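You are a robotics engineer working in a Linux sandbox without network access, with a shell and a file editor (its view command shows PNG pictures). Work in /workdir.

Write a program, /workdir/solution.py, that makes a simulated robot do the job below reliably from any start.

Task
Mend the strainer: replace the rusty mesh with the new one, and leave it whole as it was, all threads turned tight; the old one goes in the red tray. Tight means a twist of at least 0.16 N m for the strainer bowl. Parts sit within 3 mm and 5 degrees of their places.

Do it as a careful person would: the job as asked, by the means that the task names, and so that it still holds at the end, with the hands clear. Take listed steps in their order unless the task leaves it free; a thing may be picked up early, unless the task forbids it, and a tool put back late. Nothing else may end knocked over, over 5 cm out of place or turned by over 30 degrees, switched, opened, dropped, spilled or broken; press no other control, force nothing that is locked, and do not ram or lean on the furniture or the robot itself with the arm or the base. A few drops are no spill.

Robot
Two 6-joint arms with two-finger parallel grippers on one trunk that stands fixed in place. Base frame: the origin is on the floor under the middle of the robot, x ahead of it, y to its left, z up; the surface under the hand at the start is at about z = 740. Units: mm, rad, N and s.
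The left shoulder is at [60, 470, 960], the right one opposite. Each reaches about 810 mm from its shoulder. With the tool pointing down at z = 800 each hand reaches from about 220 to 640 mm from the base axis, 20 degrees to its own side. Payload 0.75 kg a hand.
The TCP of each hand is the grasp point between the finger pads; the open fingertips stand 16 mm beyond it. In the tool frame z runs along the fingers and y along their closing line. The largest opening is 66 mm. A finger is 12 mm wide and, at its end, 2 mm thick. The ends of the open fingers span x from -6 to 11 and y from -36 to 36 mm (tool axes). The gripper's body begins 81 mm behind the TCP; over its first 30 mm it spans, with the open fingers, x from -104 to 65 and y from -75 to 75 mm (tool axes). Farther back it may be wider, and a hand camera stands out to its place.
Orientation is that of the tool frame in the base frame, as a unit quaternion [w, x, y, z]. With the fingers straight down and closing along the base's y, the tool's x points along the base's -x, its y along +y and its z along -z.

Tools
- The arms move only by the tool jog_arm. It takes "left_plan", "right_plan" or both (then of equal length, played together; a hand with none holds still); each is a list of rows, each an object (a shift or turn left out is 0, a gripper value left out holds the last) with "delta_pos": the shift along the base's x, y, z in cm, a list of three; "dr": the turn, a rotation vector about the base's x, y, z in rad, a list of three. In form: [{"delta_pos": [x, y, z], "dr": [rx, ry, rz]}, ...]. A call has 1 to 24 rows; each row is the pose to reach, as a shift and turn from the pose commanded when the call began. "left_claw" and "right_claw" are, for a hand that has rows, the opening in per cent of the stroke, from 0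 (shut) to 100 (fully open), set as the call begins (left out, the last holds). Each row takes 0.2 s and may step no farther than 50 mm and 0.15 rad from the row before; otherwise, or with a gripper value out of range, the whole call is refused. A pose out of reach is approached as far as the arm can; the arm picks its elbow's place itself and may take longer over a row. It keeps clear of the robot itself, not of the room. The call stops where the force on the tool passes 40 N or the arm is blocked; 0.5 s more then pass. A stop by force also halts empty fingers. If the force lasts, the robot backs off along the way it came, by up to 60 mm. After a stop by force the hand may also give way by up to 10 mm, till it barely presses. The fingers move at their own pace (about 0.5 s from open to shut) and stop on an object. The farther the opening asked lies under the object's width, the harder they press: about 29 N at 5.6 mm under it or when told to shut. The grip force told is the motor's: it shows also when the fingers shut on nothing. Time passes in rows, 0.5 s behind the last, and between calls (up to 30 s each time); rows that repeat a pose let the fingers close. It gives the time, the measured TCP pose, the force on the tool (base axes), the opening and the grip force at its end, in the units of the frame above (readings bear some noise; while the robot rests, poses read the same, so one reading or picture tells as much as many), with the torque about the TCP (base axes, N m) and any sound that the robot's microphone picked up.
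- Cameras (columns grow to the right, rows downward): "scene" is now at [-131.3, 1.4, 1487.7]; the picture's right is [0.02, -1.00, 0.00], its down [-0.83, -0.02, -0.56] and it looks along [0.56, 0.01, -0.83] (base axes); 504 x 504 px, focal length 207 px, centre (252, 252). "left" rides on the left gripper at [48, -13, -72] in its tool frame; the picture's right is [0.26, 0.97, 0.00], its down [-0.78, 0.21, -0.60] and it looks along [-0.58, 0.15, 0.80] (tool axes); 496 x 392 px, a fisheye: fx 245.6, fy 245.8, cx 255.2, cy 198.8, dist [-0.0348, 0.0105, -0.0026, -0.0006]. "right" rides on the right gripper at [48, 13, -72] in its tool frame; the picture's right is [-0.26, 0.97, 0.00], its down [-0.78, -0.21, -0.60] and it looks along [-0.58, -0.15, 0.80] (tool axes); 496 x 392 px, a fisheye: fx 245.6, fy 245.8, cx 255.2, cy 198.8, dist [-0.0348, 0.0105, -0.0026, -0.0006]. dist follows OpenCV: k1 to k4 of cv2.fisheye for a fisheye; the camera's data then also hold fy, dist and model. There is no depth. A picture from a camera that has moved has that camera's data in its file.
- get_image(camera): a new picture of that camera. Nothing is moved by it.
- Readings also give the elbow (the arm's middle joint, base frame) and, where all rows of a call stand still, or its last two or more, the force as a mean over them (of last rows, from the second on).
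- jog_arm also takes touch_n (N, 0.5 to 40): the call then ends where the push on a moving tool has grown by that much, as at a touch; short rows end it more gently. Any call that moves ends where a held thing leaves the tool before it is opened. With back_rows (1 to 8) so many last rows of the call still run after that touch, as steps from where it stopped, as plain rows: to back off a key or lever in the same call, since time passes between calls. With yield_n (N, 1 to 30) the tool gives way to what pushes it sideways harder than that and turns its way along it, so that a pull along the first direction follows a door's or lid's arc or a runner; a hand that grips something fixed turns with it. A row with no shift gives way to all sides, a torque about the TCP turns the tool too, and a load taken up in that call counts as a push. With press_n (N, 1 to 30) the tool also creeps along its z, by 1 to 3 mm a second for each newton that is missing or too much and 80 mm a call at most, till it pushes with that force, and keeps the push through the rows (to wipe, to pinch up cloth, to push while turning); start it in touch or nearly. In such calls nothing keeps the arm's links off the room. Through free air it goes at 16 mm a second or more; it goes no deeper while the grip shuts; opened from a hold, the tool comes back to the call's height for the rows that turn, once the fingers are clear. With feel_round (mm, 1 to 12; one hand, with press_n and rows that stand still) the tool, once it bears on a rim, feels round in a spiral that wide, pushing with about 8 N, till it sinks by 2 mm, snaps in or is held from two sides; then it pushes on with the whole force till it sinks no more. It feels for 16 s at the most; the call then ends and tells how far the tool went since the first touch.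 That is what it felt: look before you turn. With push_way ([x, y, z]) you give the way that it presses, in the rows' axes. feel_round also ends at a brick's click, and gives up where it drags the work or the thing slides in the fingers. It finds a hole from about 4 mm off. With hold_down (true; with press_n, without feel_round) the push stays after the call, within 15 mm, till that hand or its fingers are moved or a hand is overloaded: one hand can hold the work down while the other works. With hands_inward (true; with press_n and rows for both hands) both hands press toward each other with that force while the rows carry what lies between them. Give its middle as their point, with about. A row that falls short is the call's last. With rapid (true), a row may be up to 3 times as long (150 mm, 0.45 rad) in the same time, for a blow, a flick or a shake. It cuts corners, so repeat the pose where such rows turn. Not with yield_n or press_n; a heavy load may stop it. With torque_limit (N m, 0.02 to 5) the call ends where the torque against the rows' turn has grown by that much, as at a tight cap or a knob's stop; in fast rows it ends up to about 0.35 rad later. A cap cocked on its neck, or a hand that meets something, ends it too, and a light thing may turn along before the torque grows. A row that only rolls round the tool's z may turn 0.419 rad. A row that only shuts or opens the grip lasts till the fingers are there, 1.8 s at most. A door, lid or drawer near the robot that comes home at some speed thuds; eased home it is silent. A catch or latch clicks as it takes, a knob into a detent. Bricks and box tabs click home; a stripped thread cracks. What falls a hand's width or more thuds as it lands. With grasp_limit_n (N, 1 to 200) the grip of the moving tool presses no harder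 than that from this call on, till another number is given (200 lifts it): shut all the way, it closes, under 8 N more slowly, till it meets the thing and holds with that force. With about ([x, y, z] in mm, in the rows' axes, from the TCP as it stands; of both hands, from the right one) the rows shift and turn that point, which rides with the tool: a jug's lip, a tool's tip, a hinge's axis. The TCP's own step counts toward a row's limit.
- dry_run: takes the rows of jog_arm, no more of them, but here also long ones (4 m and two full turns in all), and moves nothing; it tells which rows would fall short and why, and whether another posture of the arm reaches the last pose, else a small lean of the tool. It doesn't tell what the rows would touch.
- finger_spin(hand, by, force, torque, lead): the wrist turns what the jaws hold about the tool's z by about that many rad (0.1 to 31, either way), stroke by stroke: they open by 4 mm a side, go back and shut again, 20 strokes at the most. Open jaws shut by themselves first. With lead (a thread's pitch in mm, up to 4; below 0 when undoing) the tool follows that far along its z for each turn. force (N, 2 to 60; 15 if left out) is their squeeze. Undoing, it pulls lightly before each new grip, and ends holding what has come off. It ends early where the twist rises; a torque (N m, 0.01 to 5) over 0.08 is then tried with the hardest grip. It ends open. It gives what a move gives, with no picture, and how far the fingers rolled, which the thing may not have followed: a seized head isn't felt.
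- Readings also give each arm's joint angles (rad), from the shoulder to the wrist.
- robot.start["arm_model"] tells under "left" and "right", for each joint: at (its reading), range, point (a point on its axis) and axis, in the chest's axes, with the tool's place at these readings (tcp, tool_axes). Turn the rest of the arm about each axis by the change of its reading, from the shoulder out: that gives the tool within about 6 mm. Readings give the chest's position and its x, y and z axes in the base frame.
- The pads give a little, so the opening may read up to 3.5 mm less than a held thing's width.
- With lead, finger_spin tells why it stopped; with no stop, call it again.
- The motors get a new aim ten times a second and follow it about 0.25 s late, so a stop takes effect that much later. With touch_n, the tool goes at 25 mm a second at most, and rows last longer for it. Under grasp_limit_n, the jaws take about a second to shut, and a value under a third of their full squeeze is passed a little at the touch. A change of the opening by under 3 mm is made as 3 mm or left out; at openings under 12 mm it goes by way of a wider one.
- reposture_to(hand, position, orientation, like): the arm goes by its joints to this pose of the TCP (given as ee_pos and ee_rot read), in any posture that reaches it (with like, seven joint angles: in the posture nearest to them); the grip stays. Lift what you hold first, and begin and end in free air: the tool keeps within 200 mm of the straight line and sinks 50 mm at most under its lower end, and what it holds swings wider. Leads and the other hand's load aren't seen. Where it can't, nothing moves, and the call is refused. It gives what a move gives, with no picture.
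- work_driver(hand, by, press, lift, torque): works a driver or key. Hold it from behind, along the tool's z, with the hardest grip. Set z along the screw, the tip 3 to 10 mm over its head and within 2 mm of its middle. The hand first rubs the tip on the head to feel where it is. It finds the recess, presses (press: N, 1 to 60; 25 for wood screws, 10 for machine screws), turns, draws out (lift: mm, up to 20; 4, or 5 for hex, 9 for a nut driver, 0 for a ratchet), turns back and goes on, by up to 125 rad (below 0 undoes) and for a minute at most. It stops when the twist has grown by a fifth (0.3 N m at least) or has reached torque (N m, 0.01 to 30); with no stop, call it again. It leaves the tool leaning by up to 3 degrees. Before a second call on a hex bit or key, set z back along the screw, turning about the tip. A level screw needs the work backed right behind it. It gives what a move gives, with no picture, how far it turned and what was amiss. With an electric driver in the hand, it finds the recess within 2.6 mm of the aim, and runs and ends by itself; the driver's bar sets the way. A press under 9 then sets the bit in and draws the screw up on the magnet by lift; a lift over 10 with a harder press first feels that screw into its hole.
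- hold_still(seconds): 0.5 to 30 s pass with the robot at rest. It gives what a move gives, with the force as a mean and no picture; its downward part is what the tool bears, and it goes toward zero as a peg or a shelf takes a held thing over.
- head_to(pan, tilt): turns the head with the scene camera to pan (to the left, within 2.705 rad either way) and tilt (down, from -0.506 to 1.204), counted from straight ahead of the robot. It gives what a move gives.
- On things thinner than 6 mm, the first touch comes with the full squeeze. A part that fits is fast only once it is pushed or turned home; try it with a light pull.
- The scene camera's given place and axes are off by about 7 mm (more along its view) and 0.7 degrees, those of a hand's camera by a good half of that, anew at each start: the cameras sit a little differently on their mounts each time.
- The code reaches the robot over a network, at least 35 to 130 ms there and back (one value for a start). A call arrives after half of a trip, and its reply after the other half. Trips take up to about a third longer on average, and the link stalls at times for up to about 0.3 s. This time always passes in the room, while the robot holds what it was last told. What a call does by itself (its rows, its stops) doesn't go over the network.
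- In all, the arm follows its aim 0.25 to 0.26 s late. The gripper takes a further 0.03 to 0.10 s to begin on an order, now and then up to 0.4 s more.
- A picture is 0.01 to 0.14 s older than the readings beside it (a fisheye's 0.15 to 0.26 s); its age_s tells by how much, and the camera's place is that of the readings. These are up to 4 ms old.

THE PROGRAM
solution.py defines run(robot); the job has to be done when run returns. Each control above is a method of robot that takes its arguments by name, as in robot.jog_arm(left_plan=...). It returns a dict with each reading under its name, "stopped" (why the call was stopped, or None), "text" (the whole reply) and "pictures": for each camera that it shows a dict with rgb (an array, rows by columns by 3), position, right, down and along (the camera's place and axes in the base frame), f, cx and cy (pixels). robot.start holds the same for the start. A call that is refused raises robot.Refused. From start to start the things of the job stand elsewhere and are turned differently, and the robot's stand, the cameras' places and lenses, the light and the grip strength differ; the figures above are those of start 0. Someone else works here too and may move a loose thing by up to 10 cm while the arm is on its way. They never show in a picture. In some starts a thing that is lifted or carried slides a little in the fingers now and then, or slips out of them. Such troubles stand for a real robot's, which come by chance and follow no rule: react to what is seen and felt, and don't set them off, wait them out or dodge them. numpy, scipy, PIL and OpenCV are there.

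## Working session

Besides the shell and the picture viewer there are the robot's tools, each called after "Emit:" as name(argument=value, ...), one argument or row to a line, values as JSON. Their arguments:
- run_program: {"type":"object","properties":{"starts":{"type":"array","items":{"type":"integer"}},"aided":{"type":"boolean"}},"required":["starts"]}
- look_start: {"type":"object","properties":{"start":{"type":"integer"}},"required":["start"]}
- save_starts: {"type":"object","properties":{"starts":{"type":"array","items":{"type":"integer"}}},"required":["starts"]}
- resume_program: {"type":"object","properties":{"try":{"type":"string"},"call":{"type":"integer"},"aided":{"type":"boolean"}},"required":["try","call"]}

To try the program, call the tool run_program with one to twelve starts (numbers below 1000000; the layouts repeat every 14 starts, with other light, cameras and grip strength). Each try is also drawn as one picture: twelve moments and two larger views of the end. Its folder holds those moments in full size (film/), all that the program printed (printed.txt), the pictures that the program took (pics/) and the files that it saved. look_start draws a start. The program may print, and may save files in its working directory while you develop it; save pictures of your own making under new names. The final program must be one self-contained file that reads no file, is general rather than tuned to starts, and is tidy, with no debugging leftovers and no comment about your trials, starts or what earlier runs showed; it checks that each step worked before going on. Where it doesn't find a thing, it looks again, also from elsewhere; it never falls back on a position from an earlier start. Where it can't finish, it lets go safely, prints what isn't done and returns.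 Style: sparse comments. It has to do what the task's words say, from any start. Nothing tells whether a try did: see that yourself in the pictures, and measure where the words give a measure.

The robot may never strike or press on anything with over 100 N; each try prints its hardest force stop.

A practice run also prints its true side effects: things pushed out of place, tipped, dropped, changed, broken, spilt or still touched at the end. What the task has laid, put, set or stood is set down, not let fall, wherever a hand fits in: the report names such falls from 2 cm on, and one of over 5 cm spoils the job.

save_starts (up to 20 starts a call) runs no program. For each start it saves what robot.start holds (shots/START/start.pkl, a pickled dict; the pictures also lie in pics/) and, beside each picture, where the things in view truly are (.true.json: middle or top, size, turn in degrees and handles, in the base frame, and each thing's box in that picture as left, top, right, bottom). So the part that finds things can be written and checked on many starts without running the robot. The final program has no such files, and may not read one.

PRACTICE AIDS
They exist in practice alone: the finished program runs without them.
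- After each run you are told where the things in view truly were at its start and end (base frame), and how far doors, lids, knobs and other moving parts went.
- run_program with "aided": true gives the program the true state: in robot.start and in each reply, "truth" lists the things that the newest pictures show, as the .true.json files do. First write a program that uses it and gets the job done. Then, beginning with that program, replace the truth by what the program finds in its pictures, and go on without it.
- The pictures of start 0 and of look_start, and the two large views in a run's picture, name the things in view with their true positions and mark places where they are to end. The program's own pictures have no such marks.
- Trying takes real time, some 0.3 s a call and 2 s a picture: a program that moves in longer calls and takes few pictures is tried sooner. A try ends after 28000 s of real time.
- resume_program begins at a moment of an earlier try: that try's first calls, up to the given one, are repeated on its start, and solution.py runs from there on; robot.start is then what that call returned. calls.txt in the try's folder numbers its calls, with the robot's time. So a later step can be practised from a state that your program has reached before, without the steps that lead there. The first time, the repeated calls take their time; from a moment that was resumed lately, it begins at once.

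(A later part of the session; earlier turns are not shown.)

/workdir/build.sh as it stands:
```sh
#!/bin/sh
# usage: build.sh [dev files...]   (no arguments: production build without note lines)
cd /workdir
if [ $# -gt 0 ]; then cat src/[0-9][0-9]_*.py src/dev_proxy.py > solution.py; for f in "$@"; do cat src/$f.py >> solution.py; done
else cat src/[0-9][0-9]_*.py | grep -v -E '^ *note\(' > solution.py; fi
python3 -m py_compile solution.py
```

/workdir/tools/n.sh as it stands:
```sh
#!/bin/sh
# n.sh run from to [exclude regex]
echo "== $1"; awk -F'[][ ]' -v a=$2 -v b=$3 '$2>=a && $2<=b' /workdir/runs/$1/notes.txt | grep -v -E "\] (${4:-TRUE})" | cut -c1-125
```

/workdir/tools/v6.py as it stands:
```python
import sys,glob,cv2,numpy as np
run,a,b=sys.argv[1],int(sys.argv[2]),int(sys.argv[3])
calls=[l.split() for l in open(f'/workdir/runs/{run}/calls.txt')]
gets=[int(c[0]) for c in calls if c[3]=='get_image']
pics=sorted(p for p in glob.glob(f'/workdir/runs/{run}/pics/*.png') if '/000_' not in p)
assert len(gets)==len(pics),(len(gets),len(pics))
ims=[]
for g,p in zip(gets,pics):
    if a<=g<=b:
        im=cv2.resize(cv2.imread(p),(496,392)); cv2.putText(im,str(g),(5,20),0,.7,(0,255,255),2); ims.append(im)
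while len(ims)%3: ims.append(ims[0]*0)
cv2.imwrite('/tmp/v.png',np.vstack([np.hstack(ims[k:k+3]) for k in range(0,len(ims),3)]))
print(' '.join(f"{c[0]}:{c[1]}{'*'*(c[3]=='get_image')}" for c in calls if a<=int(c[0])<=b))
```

```bash
cd /workdir; grep "\] head\|=====\|stroke\|pull\|press \|!!\|work" runs/064_start465/notes.txt | awk '{k=$3} k!=p||/=====|!!/{if(last!="" && last!=printed) print last; print; printed=$0} {p=k; last=$0}' | cut -c1-90 | sed -n 1,90p
```

```text
[0 0s] ===== finding the strainer
[4 7s] ===== sighting it with the left hand
[13 26s] ===== sighting it with the right hand
[23 47s] ===== fetching the new mesh
[54 112s] ===== taking off the cover
[59 124s] head [404.6  -5.5 740.2] [ 0.  -0.1 57.3] 0.788 0.758
[68 132s] head [404.1  -5.9 740.6] [ 0.1 -0.1 57.3] 0.719 0.69
[69 134s] pull 3.5 -0.00326
[72 138s] pull 11 0.101
[73 139s] !! {'heard': 'pop'}
[73 139s] pull 13.5 16.8
[74 139s] head [404.1  -5.7 742.3] [ 0.6 -0.2 57.3] 0.715 0.626
[86 161s] ===== taking off the bowl
[89 166s] head [405.5  -6.3 739.3] [-0.1  0.3 57.3] 0.705 0.658
[97 176s] head [402.5  -7.4 742.3] [ 0.2  0.1 57.3] 0.691 0.672
[102 186s] stroke 5.6 -0.05
[105 192s] head [402.8  -7.4 741.9] [ 0.2  0.1 57.3] 0.67 0.644
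[109 200s] stroke 5.57 -0.05
[112 205s] head [402.9  -7.1 741.9] [ 0.1  0.  57.3] 0.67 0.641
[116 213s] stroke 5.58 0
[119 219s] head [402.7  -7.3 741.9] [ 0.2 -0.  57.3] 0.668 0.628
[121 221s] head [402.7  -7.2 741.2] [ 0.2 -0.1 57.3] 0.661 0.63
[125 229s] stroke 5.57 -0.02
[132 239s] head [404.2  -6.1 740.3] [-0.2  0.  57.3] 0.759 0.695
[139 246s] head [404.   -5.7 739.8] [ 0.1 -0.2 57.3] 0.682 0.634
[140 249s] pull 8 1.87
[141 251s] pull 12 5.65
[142 251s] head [403.9  -6.2 739.4] [-0.2 -0.1 57.3] 0.751 0.674
[152 269s] ===== taking off the keeper
[155 273s] head [404.   -6.8 739.7] [-0.2  0.3 57.3] 0.715 0.644
[164 282s] head [403.7  -6.4 739.9] [-0.1  0.1 57.3] 0.735 0.702
[165 283s] pull 3.5 0.0905
[166 284s] !! {'heard': 'pop'}
[166 284s] pull 6 2.19
[167 284s] head [403.6  -6.2 739.6] [ 0.1 -0.1 57.3] 0.732 0.674
[179 305s] ===== putting the rusty mesh in the tray
[182 310s] head [403.4  -7.  740.2] [-0.   0.1 57.3] 0.746 0.683
[189 317s] head [401.6  -7.2 741.5] [ 0.6 -0.1 57.3] 0.672 0.642
[190 320s] pull 8 2.9
[191 322s] pull 12 7.57
[192 322s] head [402.5  -7.1 740.1] [ 0.2  0.5 57.3] 0.673 0.596
[206 345s] ===== putting on the new mesh
[224 368s] head [404.4  -5.9 738.5] [-0.5 -0.1 57.3] 0.781 0.746
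[232 377s] head [403.5  -6.1 739.5] [-0.5 -0.1 57.3] 0.774 0.744
[233 379s] work 62.3 0 62.8
[234 379s] head [402.9  -6.1 740. ] [-0.2 -0.1 57.3] 0.732 0.686
[235 381s] work 55 0 59.5
[236 381s] head [403.3  -5.9 739.9] [-0.2 -0.1 57.3] 0.726 0.7
[240 387s] head [403.4  -6.4 740.3] [-0.1  0.3 57.3] 0.744 0.689
[240 387s] ===== pressing on the keeper
[254 408s] head [403.5  -6.5 739.7] [-0.   0.3 57.3] 0.752 0.681
[256 410s] head [403.4  -6.2 739.7] [-0.1  0.3 57.3] 0.747 0.656
[257 412s] work 113 0 117.8
[258 416s] work 113 2 114.5
[259 416s] head [402.9  -6.4 740.2] [ 0.2  0.4 57.3] 0.759 0.693
[260 418s] work 108.3 0 113.6
[261 418s] head [403.   -6.3 739.9] [ 0.2  0.5 57.3] 0.747 0.676
[262 419s] press 5 114.0
[264 422s] press 10 113.8
[265 423s] !! {'heard': 'snap'}
[265 423s] press 12.5 109.5
[269 428s] head [403.5  -6.4 739.9] [-0.1  0.2 57.3] 0.782 0.736
[269 428s] ===== screwing on the bowl
[281 445s] head [404.2  -6.7 738.2] [-0.4  0.4 57.3] 0.754 0.673
[285 450s] head [403.7  -6.  739.7] [-0.4 -0.1 57.3] 0.744 0.675
[286 452s] work 61.5 0 67.1
[289 464s] work 61.5 5 65.8
[290 464s] head [403.6  -6.2 739.5] [-0.1  0.2 57.3] 0.734 0.648
[359 550s] head [402.3 -15.6 741.6] [ 0.  -0.  57.3] 0.681 0.646
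[393 583s] ===== pressing on the cover
[407 601s] head [404.3 -14.7 743.5] [ 0.6 -0.1 57.3] 0.777 0.748
[419 614s] head [404.3 -14.4 744.7] [ 0.5 -0.1 57.3] 0.748 0.7
[420 617s] work 126.3 0 127.0
[421 617s] head [404.1 -14.7 744.2] [ 0.4 -0.3 57.3] 0.776 0.73
[422 619s] work 117.3 0 118.1
[423 619s] head [404.1 -15.  744.3] [ 0.5 -0.3 57.3] 0.767 0.681
[424 622s] work 56 0 56.8
[425 622s] head [403.4 -15.5 743.5] [ 0.7 -0.3 57.3] 0.739 0.563
[426 624s] press 5 56.4
[427 625s] !! {'heard': 'snap'}
[427 625s] press 7.5 55.1
[431 630s] head [404.  -15.4 740.3] [ 0.2 -0.  57.3] 0.795 0.765
[431 630s] ===== checking the work
[434 634s] head [405.9 -14.7 739.7] [-0.2 -0.  57.3] 0.765 0.702
[438 642s] ===== end
```

```bash
cd /workdir && tools/n.sh 064_start465 290 365 'screw' | cut -c1-100; grep "screw " runs/064_start465/notes.txt | awk '{printf "%s:%s/%s ", $1,$4,$5}'
```

```text
== 064_start465
[290 464s] held [17.2  0.5 64.3] [-15.4  -0.6 -55.2] 0.625
[290 464s] head [403.6  -6.2 739.5] [-0.1  0.2 57.3] 0.734 0.648
[290 464s] rel bowl [-1.5  0.7 66. ]
[294 469s] stack 0.745 0.603
[294 469s] head [404.3  -6.6 740.1] [-0.3 -0.  57.3] 0.745 0.679
[297 473s] head [404.3  -6.1 739.7] [-0.3 -0.  57.3] 0.717 0.668
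[297 473s] align [ -0.5  -1.  -12.9] 0.557
[299 475s] head [404.2  -7.1 739.7] [-0.2  0.3 57.3] 0.73 0.687
[299 475s] align [-0.1 -0.6  4.1] 0.181
[303 481s] head [400.8  -7.4 740.3] [ 0.2 -0.2 57.3] 0.669 0.624
[303 481s] align [-1.8  0.1 -6. ] 0.354
[305 483s] head [401.4  -7.6 741. ] [ 0.2 -0.1 57.3] 0.656 0.616
[305 483s] align [1.1 1.  6.2] 0.419
[307 486s] gripped 48.6
[319 502s] head [401.1 -12.9 741.2] [ 0.2 -0.1 57.3] 0.637 0.595
[319 502s] align [ 1.8 -0.5  9.7] 1.31
[321 504s] head [401.  -12.6 740.7] [ 0.3 -0.1 57.3] 0.651 0.621
[321 504s] align [-0.3  1.7  1. ] 0.354
[323 505s] head [401.4 -12.6 740.6] [ 0.2 -0.1 57.3] 0.647 0.6
[323 505s] align [-0.7 -1.7 -3.1] 0.319
[325 507s] head [401.6 -12.6 741.2] [ 0.2 -0.1 57.3] 0.671 0.637
[325 507s] align [ 0.3 -0.6  0.2] 0.168
[327 510s] gripped 49
[339 526s] head [401.5 -13.7 741.6] [ 0.2 -0.  57.3] 0.689 0.644
[339 526s] align [2.2 3.  7.2] 0.836
[341 527s] head [401.6 -13.7 741.2] [ 0.2 -0.1 57.3] 0.676 0.63
[341 527s] align [1.1 1.3 2.9] 0.431
[343 529s] head [401.3 -14.  740.7] [ 0.2  0.  57.3] 0.66 0.617
[343 529s] align [ 0.   0.1 -0.9] 0.205
[345 532s] gripped 49
[357 548s] head [402.1 -15.6 741.4] [ 0.  -0.1 57.3] 0.671 0.627
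[357 548s] align [2.5 2.1 4.9] 1.25
[359 550s] head [402.3 -15.6 741.6] [ 0.  -0.  57.3] 0.681 0.646
[359 550s] align [-0.6  1.3  1.1] 0.312
[361 553s] gripped 49
[310:0.889/0.06 [311:1.78/0.13 [312:2.69/0.08 [313:3.59/-0.04 [314:4.49/0.07 [315:5.39/0.05 [316:5.65/0.04 [330:6.54/0.06 [331:7.43/0.05 [332:8.34/0.06 [333:9.24/0.08 [334:10.1/0.02 [335:11/0.07 [336:11.3/0.07 [348:12.2/0.08 [349:13.1/0.06 [350:14/0.02 [351:14.9/0.04 [352:15.8/0.05 [353:16.7/0.05 [354:16.9/0.02 [363:17.8/0.08 [364:17.9/0.05 [365:18.1/0.1 [366:18.2/0.08 [367:18.3/0.05 [368:18.4/0.06 [369:18.5/0.06 [370:18.7/0.1 [371:18.8/0.09 [372:18.9/0.07 [373:19/0.03 [374:19.1/0.1 [375:19.2/0.17 [376:19.3/0.17 [377:19.3/0.2 [378:19.3/0.23 [379:19.4/0.26 [380:19.4/0.27 [381:19.4/0.29 [382:19.4/0.28 [383:19.5/0.37 [384:19.5/0.32 [385:19.5/0.35 [386:19.6/0.37 [387:19.6/0.33 [388:19.6/0.5 [389:19.6/0.53 
```

```bash
cd /workdir && ./build.sh && awk 'length>120' solution.py; python3 tools/lint.py; wc -l solution.py; cp solution.py keep/solution_065.py; grep -n "note(\|open(\|pickle\|truth\|environ\|RESUME\|^import\|^from\|#" solution.py | cut -c1-110; sed -n 1,30p solution.py; diff keep/solution_059.py solution.py | grep '^>' | cut -c3- | head -190
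```

```text
once: ['run']
2027 solution.py
2:import contextlib
3:import copy
4:import itertools
5:import math
6:import operator
8:import cv2
9:import numpy as np
10:from scipy.spatial.transform import Rotation
86:# ---------------------------------------------------------------- shapes and edge fitting
516:# ---------------------------------------------------------------- the fingers in the picture
575:# ---------------------------------------------------------------- the things (mm, from each one's foot)
714:# ---------------------------------------------------------------- the arms
1013:# ---------------------------------------------------------------- looking and moving about
1312:# ---------------------------------------------------------------- picking and placing
1615:# ---------------------------------------------------------------- the job
"""Mend the strainer: take it apart, swap the rusty mesh for the new one, rebuild it."""
import contextlib
import copy
import itertools
import math
import operator

import cv2
import numpy as np
from scipy.spatial.transform import Rotation

X, Y, Z = np.eye(3)
TABLE = 740.0


class Trouble(Exception):
    """A step did not work."""


class Stopped(Trouble):
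    """A move ended early."""


def turn(vector):
    return Rotation.from_rotvec(vector).as_matrix()


def turn_of(R):
    return Rotation.from_matrix(R).as_rotvec()

    waists: the height and width at which it is taken when it has fallen over:
    the first by a hand that leans over its top, the last by one that leans over its foot.
    def __init__(self, *thing, seat, loose, entry, clear, hold, width, waists, snaps=False, **options):
        self.level, self.hold, self.width, self.snaps = seat, hold, width, snaps
        self.waists, self.waist = waists, waists[0]
SLEEVE = Shape(rims=[(28.8, 0), (28.8, 97), (27.1, 101), (10.05, 101), (10.05, 116.7)],
               walls=[(28.8, 0, 97), (27.1, 97, 101), (10.05, 101, 116.7)])
                seat=SEAT, loose=SEAT, entry=68.3, clear=119, hold=32.6, width=28.8, waists=[(38, 28.8)])
                seat=110.3, loose=111.3, entry=119, clear=119, hold=7.3, width=16.8, waists=[(2, 29)], snaps=True)
                spin=0.15, seat=SEAT, loose=64.5, entry=67, clear=128, hold=48.6, width=48.8, waists=[(54, 48.8)])
                seat=SEAT, loose=59, entry=132.3, clear=151, hold=104.6, width=20.4, waists=[(112, 20.4), (42, 56)],
                snaps=True)
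STROKE, SPARE = 66.0, 24.0


def fingers(opening):
    """Points on the outsides of the fingers; the first four are at their tips."""
    return np.array([[x, side * (y + min(opening, STROKE) / 2), z]
                     for x, y, z in ((-2, 2, 16), (8, 2, 16), (12, 12, -10), (-23, 16, -45)) for side in (-1, 1)])
    SCATTER = np.array([2, 2, 2, 0.007, 0.007, 0.007])
        J = self.forward(q)[1]
        return q + np.linalg.solve(J, self.trim) + np.array([0, self.SAG * J[2, 1], 0, 0, 0, 0])

    def drop_aim(self):
        """Note that the robot now aims at where the arm is."""
        self.trim = np.clip(self.trim, -self.SCATTER, self.SCATTER)
        self.aim = self.hung(self.q)
                self.drop_aim()
                self.drop_aim()
        self.drop_aim()
        self.berth += 8
        After a move in free air, the shift and turn by which the tool is off go into the trim.
            miss = self.forward(q)[1] @ (q - self.q)
            wanted = self.trim + miss - 0.5 * np.clip(miss, -self.SCATTER, self.SCATTER)
            self.trim = np.clip(wanted, -7 * self.SCATTER, 7 * self.SCATTER)
        claw = float(np.clip(100 * width / STROKE, 0, 100))
        drums = [(self.H[:3, 3], 31, TABLE + head(self.stack).height)]
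        for x, y, radius, top in ((28, 4, 59, PLATE), (66, 41, 24, PLATE), (46, 11, 13, 52), (65, 4, 12, 52)):
    def clearance(self, T, jaws, but=None):
        """The gap between everything else and the hand at T, with these points on its fingers."""
        points = np.r_[body, apply(T, jaws)]
        points = np.r_[HAND, fingers(STROKE)]
        arm.grip(STROKE)
        if fit.score + fit.weakest < 2 * SEEN:
        for slides, swings in (((-7, -3, 0, 4), (0, 0.1, -0.1)), (range(-24, 33, 4), (0, 0.1, -0.1, 0.25, -0.25))):
        arm.grip(STROKE)
                view = self.look_down(self.H[:3, 3], back, up)
                if self.head_lost:
                    fit = search(view, head(self.stack), lambda places: apart(places, self.H[:3, 3]) < 160)
                    self.H = fit.T if fit.score > SURE else self.H
                self.check_stack(view)
OVER_TOP = [(LEAN, 0), (0.3, 0), (0, 0), (-0.3, math.pi), (-0.6, math.pi)]
OVER_FOOT = [(-0.3, 0), (-0.6, 0), (0, math.pi)]
def fallen_grip(T, waist, lean, roll=0.0, bank=0.0):
    """The tool's pose for taking a fallen part at T: leaning over its top, rolled, and banked about its axis."""
    along = T[:3, 2] if flat(T[:3, 2]) > 0.5 else T[:3, 0]
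    G = hand_pose(apply(T, waist[0] * Z), bearing(along) + roll, -lean, tip=TIP - (3.5 if bank else 7) * Z)
    return T @ pose(R=turn(bank * Z)) @ inverse(T) @ G


        best, jaws = (-99, -99, 0.0, 0.0), fingers(part.width + SPARE)
            gap = self.hands_apart(G) / 2.5 if part in self.stack else self.clearance(G, jaws, part)
        arm.grip(part.span + SPARE)
        def goal(view):
            self.see_part(view, part)
            if flat(part.middle - place) > 20:
                raise Trouble(f"the {part.name} moves away from the fingers")
            return grip(part.T)

            place = part.middle
            self.align(arm, goal, 1.2, upward=1.5, tries=16)
        arm.grip(arm.span + SPARE)
        if arm.held is None:
            return False
        tipping = math.atan2(2 * arm.held.radius, arm.held.height)
        return arm.grasp[0, 2] > BACKWARD or math.acos(-arm.grasp[2, 2]) > STEEPEST + 0.75 * tipping
        """Lower the held part until it lags behind its aim, with the hand or by sliding up in it, and let go."""
            if height < -6:
                self.see_held(arm, arm.look())
    def ease(self, arm, part, G, waist):
        """Above 0 where the arm can take a fallen part by this waist with the tool at G."""
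        jaws = fingers(waist[1] + SPARE)
        tips = apply(G, (jaws[:2] + jaws[2:4]) / 2)
        return min(arm.comfort(G), arm.comfort(shifted(G, 45 * Z)), self.clearance(G, jaws, part) / 10,
        part, waist, jaws = arm.held, arm.held.waists[0], fingers(arm.span + SPARE)
                if to_erect and all(self.ease(hand, part, fallen_grip(G @ arm.grasp, waist, LEAN), waist) < then
                        and self.clearance(G, jaws, part) > gap and self.way(arm, shifted(G, -20 * Z))):
    def grip_to_erect(self, part):
        """An arm and a grip for a fallen part, or None.
        The hand leans over the part's top where it can, so as to stand it up; else it will lay it down anew.
        def merit(T, arm, waist, lean, roll, bank):
            G = fallen_grip(T, waist, lean, roll, bank)
            ease, twist = self.ease(arm, part, G, waist), abs(wrap(facing(G) - arm.outward(part.middle)))
        styles = [(part.waists[0], *lean) for lean in OVER_TOP] + [(part.waists[-1], *lean) for lean in OVER_FOOT]
        options = [(T, arm, *style, bank) for T in ways for arm in self.arms for style in styles
            if merit(T, arm, *style) > 0 and self.way(arm, fallen_grip(T, *style)):
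                part.T, part.waist = T, style[0]
                return arm, lambda T: fallen_grip(T, *style)
        return None
    def grip_to_move(self, part):
        """An arm and a grip with which to bring a part toward a handy place, or None."""
        if not part.upright:
            return self.grip_to_erect(part)
        here, options = part.T[:3, 3], [(0, 0, 0, None)]
                options.append((*self.best_grip(arm, part, here, [place], routed=True), arm))
        _, tilt, swing, arm = max(options, key=lambda option: min(option[0], 0.75))
        return arm and (arm, lambda T: self.grip_pose(arm, part, T, tilt, swing))

    def carry_off(self, part):
        """Move a part toward a handy place; False if no hand can."""
        arm, grip = self.grip_to_move(part) or (None, None)
        if arm:
            self.pick(arm, part, grip)
            self.rise(arm, 35)
        return arm is not None
    def make_room(self, part):
        """Move the part's nearest neighbour that can be moved; False if none can, or none is in the way."""
        alone = copy.copy(self)
        alone.parts = [part]
        if others and alone.grip_to_move(part):
            for other in sorted(others, key=lambda other: flat(other.middle - part.middle)):
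                other.shunned.append(other.middle)
                if self.carry_off(other):
                    return True
            if handy(-0.04 * k) or not (self.carry_off(part) or self.make_room(part)):
            return min(1, 2 * arm.comfort(G), self.clearance(G, fingers(0)[4:]) / 10) * min(gap, 140)
        arm.grip(STROKE)
        for _ in range(4):
            G = self.align(arm, centred, 1.5, np.zeros(3), tries=6, upward=7)
            if arm.close_on(self.bowl.width) and flat(arm.miss(G)) < 3.5:
                return
            arm.grip(STROKE)
        self.head_lost = True
        raise Trouble("the fingers missed the bowl")
        self.right.grip(STROKE)
            if self.foot_height() > max(stage, part.loose) + 7:
                return False
        """Turn the bowl on by one stroke, the slower the nearer the thread's end; gives the twist if tight, else 0."""
        if self.screwed + 2 * ROLL < THREAD - 1.5:
            arm.grip(0, squeeze=10)
                return twist
        return 0.0
        twist = 0.0
        while not twist and self.screwed < THREAD + 14:
            twist = self.screw_stroke()
        if not twist or self.screwed < THREAD - 3:
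        print(f"The bowl is tight at {twist:.2f} N m.")
                arm.grip(STROKE)
```

```bash
cd /workdir && ./build.sh && diff solution.py keep/solution_065.py && echo same && wc -l solution.py && python3 -c "import ast;ast.parse(open('solution.py').read())" && grep -n "open(" solution.py | head
```

```text
same
2027 solution.py
```

Emit:
run_program(
  starts=[468,469,470,471,472,473,474,475,476,477,478,479],
)

```text
start 468: the program ran to its end; ended at 584 s after 412 calls; force stops 0; side effects: none; picture: runs/065_start468/film.png
truly, at the start (base frame, mm): strainer head middle [438.0, -94.0, 799.0], turned -123.0 degrees; new mesh middle [432.0, 219.0, 774.0], turned -54.0 degrees; strainer cover middle [438.0, -94.0, 856.0], turned -123.0 degrees; scrap top [307.0, -320.0, 744.0], turned -92.0 degrees; red tray middle [307.0, -320.0, 755.0], turned -92.0 degrees; strainer board middle [479.0, 244.0, 744.0], turned -88.0 degrees
truly, at the end (base frame, mm): strainer head middle [435.0, -96.0, 799.0], turned -123.0 degrees; new mesh middle [436.0, -96.0, 824.0], turned -99.0 degrees; strainer cover middle [435.0, -96.0, 856.0], turned -123.0 degrees; rusty mesh middle [306.0, -320.0, 770.0], turned -137.0 degrees; scrap top [307.0, -320.0, 744.0], turned -92.0 degrees; red tray middle [307.0, -320.0, 755.0], turned -92.0 degrees; strainer board middle [479.0, 244.0, 744.0], turned -88.0 degrees; purple towel middle [611.0, 518.0, 768.0], its own corners [[577.0, 557.0, 775.0], [549.0, 487.0, 803.0], [700.0, 462.0, 786.0], [702.0, 582.0, 757.0]], 19% lying open; green linen box middle [610.0, 520.0, 775.0], turned -90.0 degrees; banded pack of pillowcases middle [378.0, -786.0, 967.0], turned 179.0 degrees; banded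 pack of pillowcases middle [378.0, -786.0, 932.0], turned -178.0 degrees; banded pack of pillowcases middle [377.0, -786.0, 897.0], turned -178.0 degrees
The bowl is tight at 0.75 N m.
The strainer is mended.

start 469: the program ran to its end; ended at 617 s after 442 calls; force stops 0; side effects: none; picture: runs/065_start469/film.png
truly, at the start (base frame, mm): strainer head middle [493.0, -66.0, 799.0], turned -149.0 degrees; new mesh middle [424.0, 264.0, 774.0], turned -14.0 degrees; strainer cover middle [493.0, -66.0, 856.0], turned -149.0 degrees; scrap top [384.0, -363.0, 744.0], turned -111.0 degrees; red tray middle [384.0, -363.0, 755.0], turned -111.0 degrees; strainer board middle [476.0, 253.0, 744.0], turned -75.0 degrees
truly, at the end (base frame, mm): strainer head middle [488.0, -66.0, 799.0], turned -146.0 degrees; new mesh middle [489.0, -65.0, 824.0], turned -57.0 degrees; strainer cover middle [488.0, -66.0, 856.0], turned -148.0 degrees; rusty mesh middle [383.0, -362.0, 770.0], turned -133.0 degrees; scrap top [384.0, -363.0, 744.0], turned -111.0 degrees; red tray middle [384.0, -363.0, 755.0], turned -111.0 degrees; strainer board middle [476.0, 253.0, 744.0], turned -75.0 degrees; purple towel middle [611.0, 518.0, 768.0], its own corners [[577.0, 557.0, 775.0], [549.0, 487.0, 803.0], [700.0, 462.0, 786.0], [702.0, 582.0, 757.0]], 19% lying open; green linen box middle [610.0, 520.0, 775.0], turned -90.0 degrees; banded pack of pillowcases middle [378.0, -786.0, 967.0], turned 179.0 degrees; banded pack of pillowcases middle [378.0, -786.0, 932.0], turned -178.0 degrees; banded pack of pillowcases middle [377.0, -786.0, 897.0], turned -178.0 degrees
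The bowl is tight at 0.72 N m.
The strainer is mended.

start 470: the program ran to its end; ended at 598 s after 411 calls; force stops 0; side effects: none; picture: runs/065_start470/film.png
truly, at the start (base frame, mm): strainer head middle [377.0, -51.0, 799.0], turned -38.0 degrees; new mesh middle [413.0, 267.0, 774.0], turned 146.0 degrees; strainer cover middle [377.0, -51.0, 856.0], turned -38.0 degrees; scrap top [385.0, -307.0, 744.0], turned -100.0 degrees; red tray middle [385.0, -307.0, 755.0], turned -100.0 degrees; strainer board middle [440.0, 258.0, 744.0], turned -69.0 degrees
truly, at the end (base frame, mm): strainer head middle [377.0, -51.0, 799.0], turned -38.0 degrees; new mesh middle [377.0, -51.0, 824.0], turned 171.0 degrees; strainer cover middle [377.0, -51.0, 856.0], turned -38.0 degrees; rusty mesh middle [386.0, -308.0, 770.0], turned -64.0 degrees; scrap top [385.0, -307.0, 744.0], turned -100.0 degrees; red tray middle [385.0, -307.0, 755.0], turned -100.0 degrees; strainer board middle [440.0, 258.0, 744.0], turned -69.0 degrees; purple towel middle [611.0, 518.0, 768.0], its own corners [[577.0, 557.0, 775.0], [549.0, 487.0, 803.0], [700.0, 462.0, 786.0], [702.0, 582.0, 757.0]], 19% lying open; green linen box middle [610.0, 520.0, 775.0], turned -90.0 degrees; banded pack of pillowcases middle [378.0, -786.0, 967.0], turned 179.0 degrees; banded pack of pillowcases middle [378.0, -786.0, 932.0], turned -178.0 degrees; banded pack of pillowcases middle [377.0, -786.0, 897.0], turned -178.0 degrees
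The bowl is tight at 0.58 N m.
The strainer is mended.

start 471: the program ran to its end; ended at 632 s after 437 calls; force stops 0; side effects: none; picture: runs/065_start471/film.png
truly, at the start (base frame, mm): strainer head middle [443.0, -48.0, 799.0], turned -118.0 degrees; new mesh middle [411.0, 213.0, 774.0], turned 141.0 degrees; strainer cover middle [443.0, -48.0, 856.0], turned -118.0 degrees; scrap top [453.0, -400.0, 744.0], turned -103.0 degrees; strainer board middle [524.0, 196.0, 744.0], turned -91.0 degrees; red tray middle [453.0, -400.0, 755.0], turned -103.0 degrees
truly, at the end (base frame, mm): strainer head middle [442.0, -53.0, 799.0], turned -120.0 degrees; new mesh middle [442.0, -52.0, 824.0], turned 107.0 degrees; strainer cover middle [442.0, -53.0, 856.0], turned -119.0 degrees; rusty mesh middle [453.0, -398.0, 770.0], turned -157.0 degrees; scrap top [453.0, -400.0, 744.0], turned -103.0 degrees; red tray middle [453.0, -400.0, 755.0], turned -103.0 degrees; strainer board middle [524.0, 196.0, 744.0], turned -91.0 degrees; purple towel middle [661.0, 468.0, 768.0], its own corners [[627.0, 507.0, 775.0], [599.0, 437.0, 803.0], [750.0, 412.0, 786.0], [752.0, 532.0, 757.0]], 19% lying open; green linen box middle [660.0, 470.0, 775.0], turned -90.0 degrees
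The bowl is tight at 0.51 N m.
The strainer is mended.

start 472: the program ran to its end; ended at 644 s after 435 calls; force stops 0; side effects: none; picture: runs/065_start472/film.png
truly, at the start (base frame, mm): strainer head middle [370.0, -13.0, 799.0], turned -114.0 degrees; new mesh middle [373.0, 277.0, 774.0], turned 6.0 degrees; strainer cover middle [370.0, -13.0, 856.0], turned -114.0 degrees; scrap top [419.0, -372.0, 744.0], turned -61.0 degrees; strainer board middle [396.0, 234.0, 744.0], turned -101.0 degrees; red tray middle [419.0, -372.0, 755.0], turned -61.0 degrees
truly, at the end (base frame, mm): strainer head middle [370.0, -13.0, 799.0], turned -114.0 degrees; new mesh middle [370.0, -12.0, 824.0], turned -19.0 degrees; strainer cover middle [370.0, -13.0, 856.0], turned -116.0 degrees; rusty mesh middle [422.0, -372.0, 770.0], turned -165.0 degrees; scrap top [419.0, -372.0, 744.0], turned -61.0 degrees; red tray middle [419.0, -372.0, 755.0], turned -61.0 degrees; strainer board middle [396.0, 234.0, 744.0], turned -101.0 degrees; purple towel middle [611.0, 518.0, 768.0], its own corners [[577.0, 557.0, 775.0], [549.0, 487.0, 803.0], [700.0, 462.0, 786.0], [702.0, 582.0, 757.0]], 19% lying open; green linen box middle [610.0, 520.0, 775.0], turned -90.0 degrees; banded pack of pillowcases middle [378.0, -786.0, 967.0], turned 179.0 degrees; banded pack of pillowcases middle [378.0, -786.0, 932.0], turned -178.0 degrees; banded pack of pillowcases middle [377.0, -786.0, 897.0], turned -178.0 degrees
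The bowl is tight at 0.62 N m.
The strainer is mended.

start 473: the program ran to its end; ended at 634 s after 443 calls; force stops 0; side effects: none; picture: runs/065_start473/film.png
truly, at the start (base frame, mm): strainer head middle [391.0, -60.0, 799.0], turned -116.0 degrees; new mesh middle [356.0, 167.0, 774.0], turned 12.0 degrees; strainer cover middle [391.0, -60.0, 856.0], turned -116.0 degrees; scrap top [290.0, -352.0, 744.0], turned -94.0 degrees; strainer board middle [346.0, 236.0, 744.0], turned -82.0 degrees; red tray middle [290.0, -352.0, 755.0], turned -94.0 degrees; leaflet middle [687.0, -45.0, 873.0], turned -76.0 degrees
truly, at the end (base frame, mm): strainer head middle [391.0, -61.0, 799.0], turned -117.0 degrees; new mesh middle [391.0, -61.0, 824.0], turned 39.0 degrees; strainer cover middle [391.0, -61.0, 856.0], turned -117.0 degrees; rusty mesh middle [289.0, -352.0, 770.0], turned -142.0 degrees; scrap top [290.0, -352.0, 744.0], turned -94.0 degrees; red tray middle [290.0, -352.0, 755.0], turned -94.0 degrees; strainer board middle [346.0, 236.0, 744.0], turned -82.0 degrees; purple towel middle [561.0, 518.0, 768.0], its own corners [[527.0, 557.0, 775.0], [499.0, 487.0, 803.0], [650.0, 462.0, 786.0], [652.0, 582.0, 757.0]], 19% lying open; green linen box middle [560.0, 520.0, 775.0], turned -90.0 degrees; banded pack of pillowcases middle [328.0, -786.0, 967.0], turned 179.0 degrees; banded pack of pillowcases middle [328.0, -786.0, 932.0], turned -178.0 degrees; banded pack of pillowcases middle [327.0, -786.0, 897.0], turned -178.0 degrees
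The bowl is tight at 0.66 N m.
The strainer is mended.

start 474: the program ran to its end; ended at 575 s after 400 calls; force stops 0; side effects: none; picture: runs/065_start474/film.png
truly, at the start (base frame, mm): strainer head middle [305.0, -24.0, 799.0], turned -96.0 degrees; new mesh middle [263.0, 169.0, 774.0], turned 140.0 degrees; strainer cover middle [305.0, -24.0, 856.0], turned -96.0 degrees; scrap top [317.0, -357.0, 744.0], turned -52.0 degrees; strainer board middle [363.0, 238.0, 744.0], turned -88.0 degrees; red tray middle [317.0, -357.0, 755.0], turned -52.0 degrees; leaflet middle [650.0, 7.0, 873.0], turned -84.0 degrees
truly, at the end (base frame, mm): strainer head middle [305.0, -24.0, 799.0], turned -96.0 degrees; new mesh middle [305.0, -23.0, 824.0], turned 131.0 degrees; strainer cover middle [305.0, -24.0, 856.0], turned -95.0 degrees; rusty mesh middle [318.0, -357.0, 770.0], turned -136.0 degrees; scrap top [317.0, -357.0, 744.0], turned -52.0 degrees; red tray middle [317.0, -357.0, 755.0], turned -52.0 degrees; strainer board middle [363.0, 238.0, 744.0], turned -88.0 degrees; purple towel middle [511.0, 518.0, 768.0], its own corners [[477.0, 557.0, 775.0], [449.0, 487.0, 803.0], [600.0, 462.0, 786.0], [602.0, 582.0, 757.0]], 19% lying open; green linen box middle [510.0, 520.0, 775.0], turned -90.0 degrees; banded pack of pillowcases middle [278.0, -786.0, 967.0], turned 179.0 degrees; teal t-shirt middle [690.0, -513.0, 770.0], its own corners (two of the hem, then the upper outer ends) [[636.0, -529.0, 741.0], [648.0, -467.0, 741.0], [672.0, -417.0, 741.0], [735.0, -531.0, 741.0]], the middle of its top edge [678.0, -462.0, 773.0], 21% lying open; banded pack of pillowcases middle [278.0, -786.0, 932.0], turned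 -178.0 degrees; banded pack of pillowcases middle [277.0, -786.0, 897.0], turned -178.0 degrees
The bowl is tight at 0.67 N m.
The strainer is mended.

start 475: the program ran to its end; ended at 598 s after 410 calls; force stops 0; side effects: none; picture: runs/065_start475/film.png
truly, at the start (base frame, mm): strainer head middle [499.0, -131.0, 799.0], turned -59.0 degrees; new mesh middle [403.0, 60.0, 774.0], turned -58.0 degrees; strainer cover middle [499.0, -131.0, 856.0], turned -59.0 degrees; scrap top [468.0, -418.0, 744.0], turned -59.0 degrees; strainer board middle [457.0, 138.0, 744.0], turned -92.0 degrees; red tray middle [468.0, -418.0, 755.0], turned -59.0 degrees
truly, at the end (base frame, mm): strainer head middle [498.0, -133.0, 799.0], turned -60.0 degrees; new mesh middle [498.0, -133.0, 824.0], turned -78.0 degrees; strainer cover middle [498.0, -133.0, 856.0], turned -59.0 degrees; rusty mesh middle [468.0, -418.0, 770.0], turned -90.0 degrees; scrap top [468.0, -418.0, 744.0], turned -59.0 degrees; red tray middle [468.0, -418.0, 755.0], turned -59.0 degrees; strainer board middle [457.0, 138.0, 744.0], turned -92.0 degrees; purple towel middle [661.0, 418.0, 768.0], its own corners [[627.0, 457.0, 775.0], [599.0, 387.0, 803.0], [750.0, 362.0, 786.0], [752.0, 482.0, 757.0]], 19% lying open; green linen box middle [660.0, 420.0, 775.0], turned -90.0 degrees
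While pressing on the keeper: the keeper is not where it was.
The bowl is tight at 0.57 N m.
The strainer is mended.

start 476: the program ran to its end; ended at 645 s after 420 calls; force stops 0; side effects: none; picture: runs/065_start476/film.png
truly, at the start (base frame, mm): strainer head middle [438.0, -96.0, 799.0], turned -75.0 degrees; new mesh middle [422.0, 277.0, 774.0], turned 112.0 degrees; strainer cover middle [438.0, -96.0, 856.0], turned -75.0 degrees; scrap top [426.0, -339.0, 744.0], turned -69.0 degrees; strainer board middle [460.0, 267.0, 744.0], turned -100.0 degrees; red tray middle [426.0, -339.0, 755.0], turned -69.0 degrees
truly, at the end (base frame, mm): strainer head middle [438.0, -96.0, 799.0], turned -75.0 degrees; new mesh middle [439.0, -96.0, 824.0], turned 68.0 degrees; strainer cover middle [438.0, -96.0, 856.0], turned -74.0 degrees; rusty mesh middle [426.0, -341.0, 770.0], turned -98.0 degrees; scrap top [426.0, -339.0, 744.0], turned -69.0 degrees; red tray middle [426.0, -339.0, 755.0], turned -69.0 degrees; strainer board middle [460.0, 267.0, 744.0], turned -100.0 degrees; banded pack of pillowcases middle [428.0, -786.0, 967.0], turned 179.0 degrees; banded pack of pillowcases middle [428.0, -786.0, 932.0], turned -178.0 degrees; purple towel middle [661.0, 518.0, 768.0], its own corners [[627.0, 557.0, 775.0], [599.0, 487.0, 803.0], [750.0, 462.0, 786.0], [752.0, 582.0, 757.0]], 19% lying open; green linen box middle [660.0, 520.0, 775.0], turned -90.0 degrees; banded pack of pillowcases middle [427.0, -786.0, 897.0], turned -178.0 degrees
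While pressing on the keeper: the keeper is not where it was.
The bowl is tight at 0.68 N m.
The strainer is mended.

start 477: the program ran to its end; ended at 659 s after 429 calls; force stops 0; side effects: none; picture: runs/065_start477/film.png
truly, at the start (base frame, mm): strainer head middle [497.0, -147.0, 799.0], turned -165.0 degrees; new mesh middle [519.0, 122.0, 774.0], turned 180.0 degrees; strainer cover middle [497.0, -147.0, 856.0], turned -165.0 degrees; scrap top [419.0, -397.0, 744.0], turned -71.0 degrees; strainer board middle [500.0, 188.0, 744.0], turned -89.0 degrees; red tray middle [419.0, -397.0, 755.0], turned -71.0 degrees
truly, at the end (base frame, mm): strainer head middle [497.0, -147.0, 799.0], turned -165.0 degrees; new mesh middle [497.0, -146.0, 824.0], turned 146.0 degrees; strainer cover middle [497.0, -147.0, 856.0], turned -165.0 degrees; rusty mesh middle [421.0, -397.0, 770.0], turned 172.0 degrees; scrap top [419.0, -397.0, 744.0], turned -71.0 degrees; red tray middle [419.0, -397.0, 755.0], turned -71.0 degrees; strainer board middle [500.0, 188.0, 744.0], turned -89.0 degrees; purple towel middle [661.0, 468.0, 768.0], its own corners [[627.0, 507.0, 775.0], [599.0, 437.0, 803.0], [750.0, 412.0, 786.0], [752.0, 532.0, 757.0]], 19% lying open; green linen box middle [660.0, 470.0, 775.0], turned -90.0 degrees
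While fetching the new mesh: the new mesh is not where it was.
The bowl is tight at 0.58 N m.
The strainer is mended.

start 478: the program ran to its end; ended at 636 s after 416 calls; force stops 0; side effects: none; picture: runs/065_start478/film.png
truly, at the start (base frame, mm): strainer head middle [384.0, -101.0, 799.0], turned -143.0 degrees; new mesh middle [358.0, 218.0, 774.0], turned 162.0 degrees; strainer cover middle [384.0, -101.0, 856.0], turned -143.0 degrees; scrap top [376.0, -346.0, 744.0], turned -76.0 degrees; red tray middle [376.0, -346.0, 755.0], turned -76.0 degrees; strainer board middle [466.0, 267.0, 744.0], turned -88.0 degrees; leaflet middle [736.0, -59.0, 873.0], turned -91.0 degrees
truly, at the end (base frame, mm): strainer head middle [383.0, -102.0, 799.0], turned -144.0 degrees; new mesh middle [383.0, -102.0, 824.0], turned 128.0 degrees; strainer cover middle [383.0, -102.0, 856.0], turned -144.0 degrees; rusty mesh middle [378.0, -347.0, 770.0], turned -172.0 degrees; scrap top [376.0, -346.0, 744.0], turned -76.0 degrees; red tray middle [376.0, -346.0, 755.0], turned -76.0 degrees; strainer board middle [466.0, 267.0, 744.0], turned -88.0 degrees; purple towel middle [611.0, 518.0, 768.0], its own corners [[577.0, 557.0, 775.0], [549.0, 487.0, 803.0], [700.0, 462.0, 786.0], [702.0, 582.0, 757.0]], 19% lying open; green linen box middle [610.0, 520.0, 775.0], turned -90.0 degrees; banded pack of pillowcases middle [378.0, -786.0, 967.0], turned 179.0 degrees; banded pack of pillowcases middle [378.0, -786.0, 932.0], turned -178.0 degrees; banded pack of pillowcases middle [377.0, -786.0, 897.0], turned -178.0 degrees
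The bowl is tight at 0.55 N m.
The strainer is mended.

start 479: the program ran to its end; ended at 651 s after 454 calls; force stops 0; side effects: none; picture: runs/065_start479/film.png
truly, at the start (base frame, mm): strainer head middle [392.0, -11.0, 799.0], turned -121.0 degrees; new mesh middle [288.0, 210.0, 754.0], turned -82.0 degrees; strainer cover middle [392.0, -11.0, 856.0], turned -121.0 degrees; scrap top [351.0, -342.0, 744.0], turned -57.0 degrees; strainer board middle [438.0, 260.0, 744.0], turned -82.0 degrees; red tray middle [351.0, -342.0, 755.0], turned -57.0 degrees
truly, at the end (base frame, mm): strainer head middle [390.0, -12.0, 799.0], turned -121.0 degrees; new mesh middle [391.0, -12.0, 824.0], turned -39.0 degrees; strainer cover middle [390.0, -12.0, 856.0], turned -120.0 degrees; rusty mesh middle [355.0, -343.0, 770.0], turned -150.0 degrees; scrap top [351.0, -342.0, 744.0], turned -57.0 degrees; red tray middle [351.0, -342.0, 755.0], turned -57.0 degrees; strainer board middle [438.0, 260.0, 744.0], turned -82.0 degrees; purple towel middle [611.0, 518.0, 768.0], its own corners [[577.0, 557.0, 775.0], [549.0, 487.0, 803.0], [700.0, 462.0, 786.0], [702.0, 582.0, 757.0]], 19% lying open; green linen box middle [610.0, 520.0, 775.0], turned -90.0 degrees; banded pack of pillowcases middle [378.0, -786.0, 967.0], turned 179.0 degrees; banded pack of pillowcases middle [378.0, -786.0, 932.0], turned -178.0 degrees; banded pack of pillowcases middle [377.0, -786.0, 897.0], turned -178.0 degrees
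While fetching the new mesh: the new mesh is not where it was.
The bowl is tight at 0.60 N m.
The strainer is mended.
```

View /workdir/runs/065_start475/film.png

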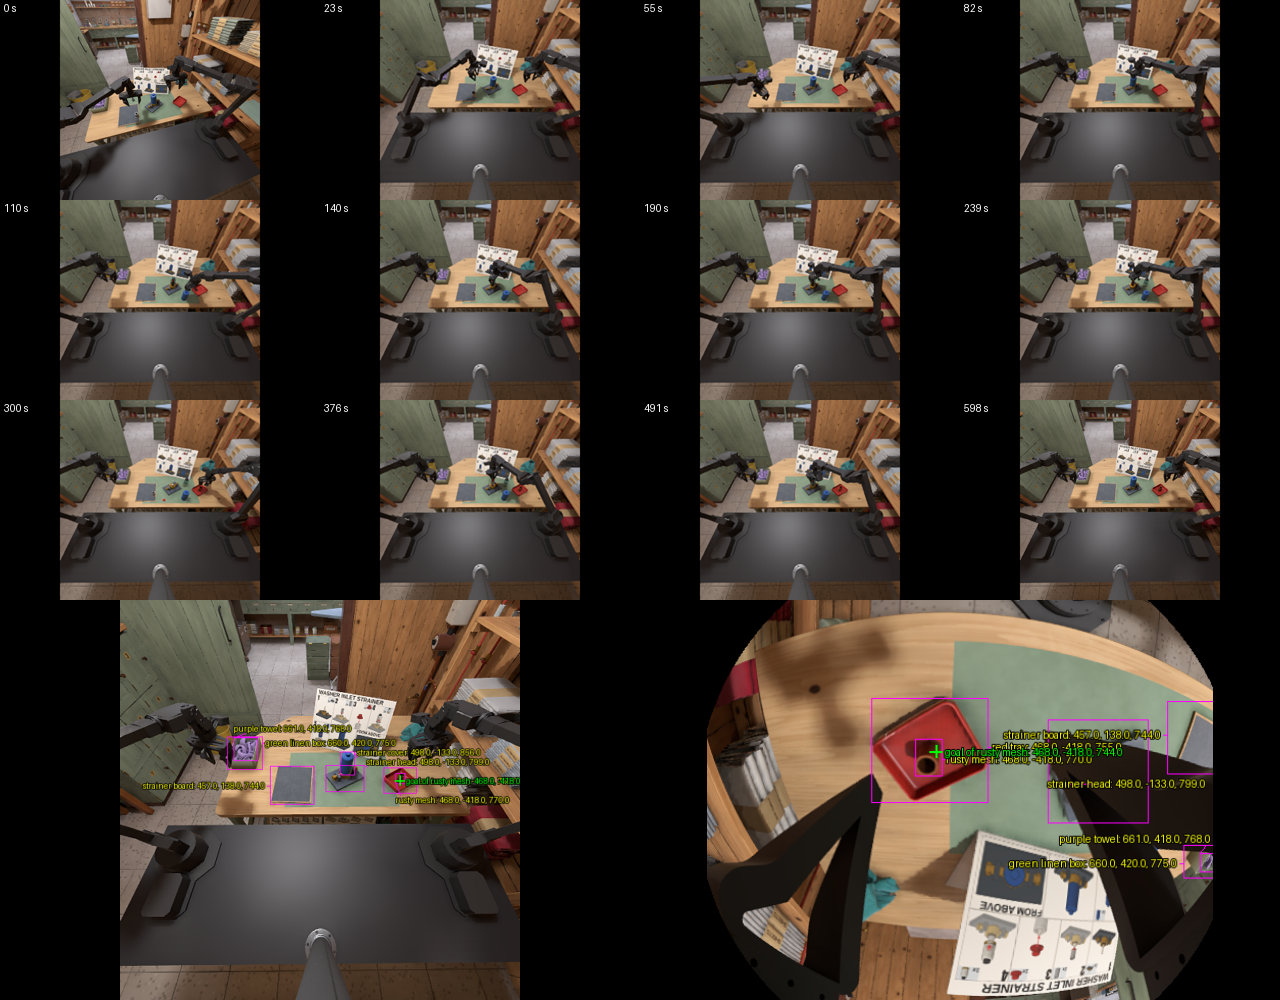

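View /workdir/runs/065_start479/film.png

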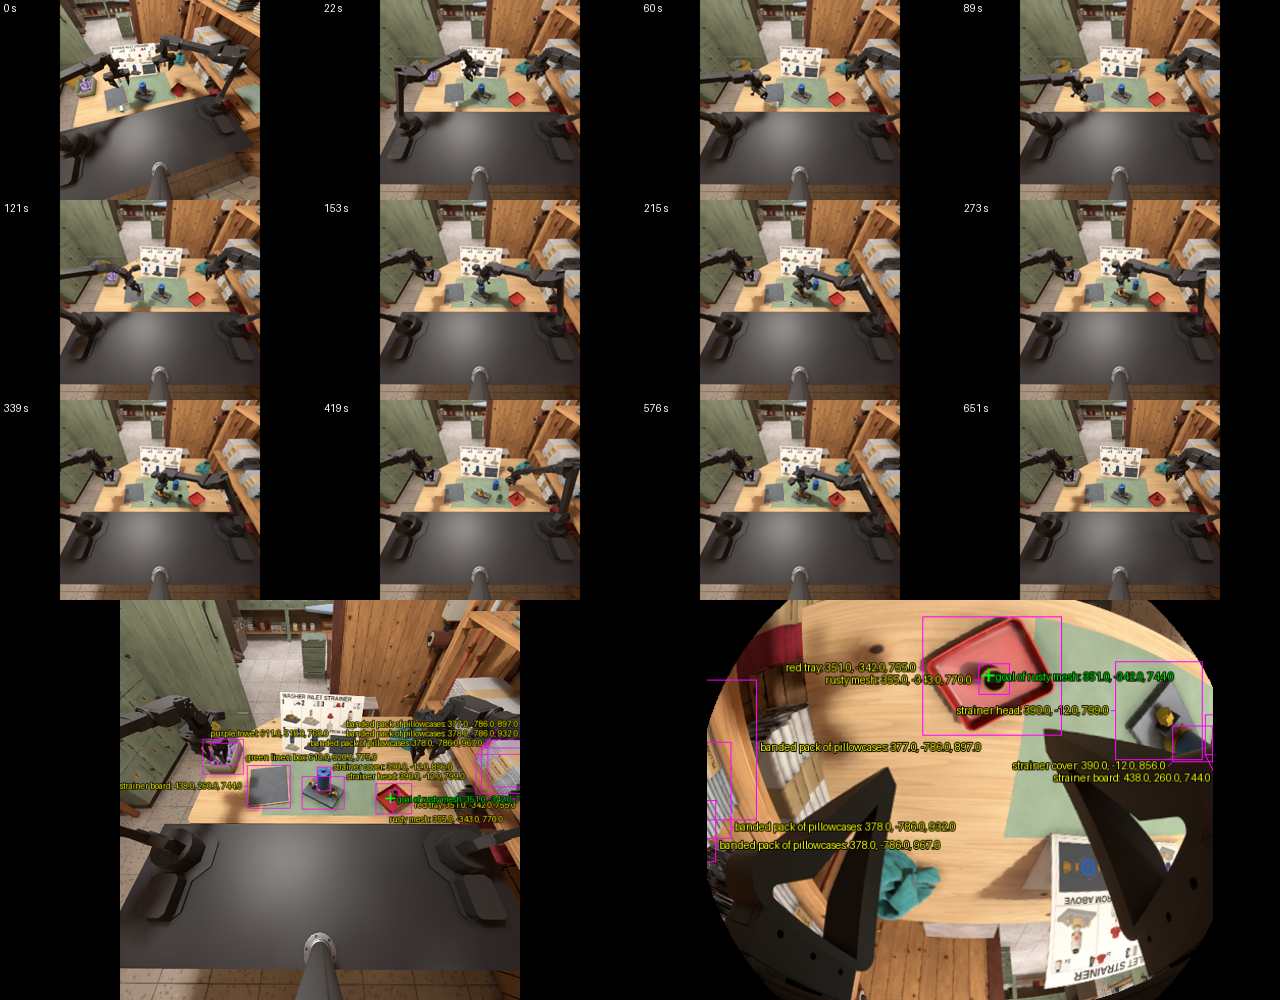

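```bash
cd /workdir; ls runs/065_start475 runs/065_start475/film; cat v6.py; head -20 runs/065_start475/calls.txt | cut -c1-200
```

```text
runs/065_start475:
calls.txt
film
film.png
pics
printed.txt
solution.py

runs/065_start475/film:
00_0s.png
01_23s.png
02_55s.png
03_82s.png
04_110s.png
05_140s.png
06_190s.png
07_239s.png
08_300s.png
09_376s.png
10_491s.png
11_598s.png
1 2.4 s jog_arm
2 5.8 s jog_arm
3 7.1 s head_to
4 7.2 s get_image
5 10.9 s jog_arm
6 14.5 s jog_arm
7 14.7 s get_image
8 18.3 s jog_arm
9 18.4 s get_image
10 23.5 s jog_arm
11 23.6 s get_image
12 27.0 s jog_arm
13 27.1 s get_image
14 28.9 s jog_arm
15 32.8 s jog_arm
16 35.2 s jog_arm
17 35.3 s get_image
18 38.8 s jog_arm
19 38.9 s get_image
20 43.9 s jog_armcat: v6.py: No such file or directory
```

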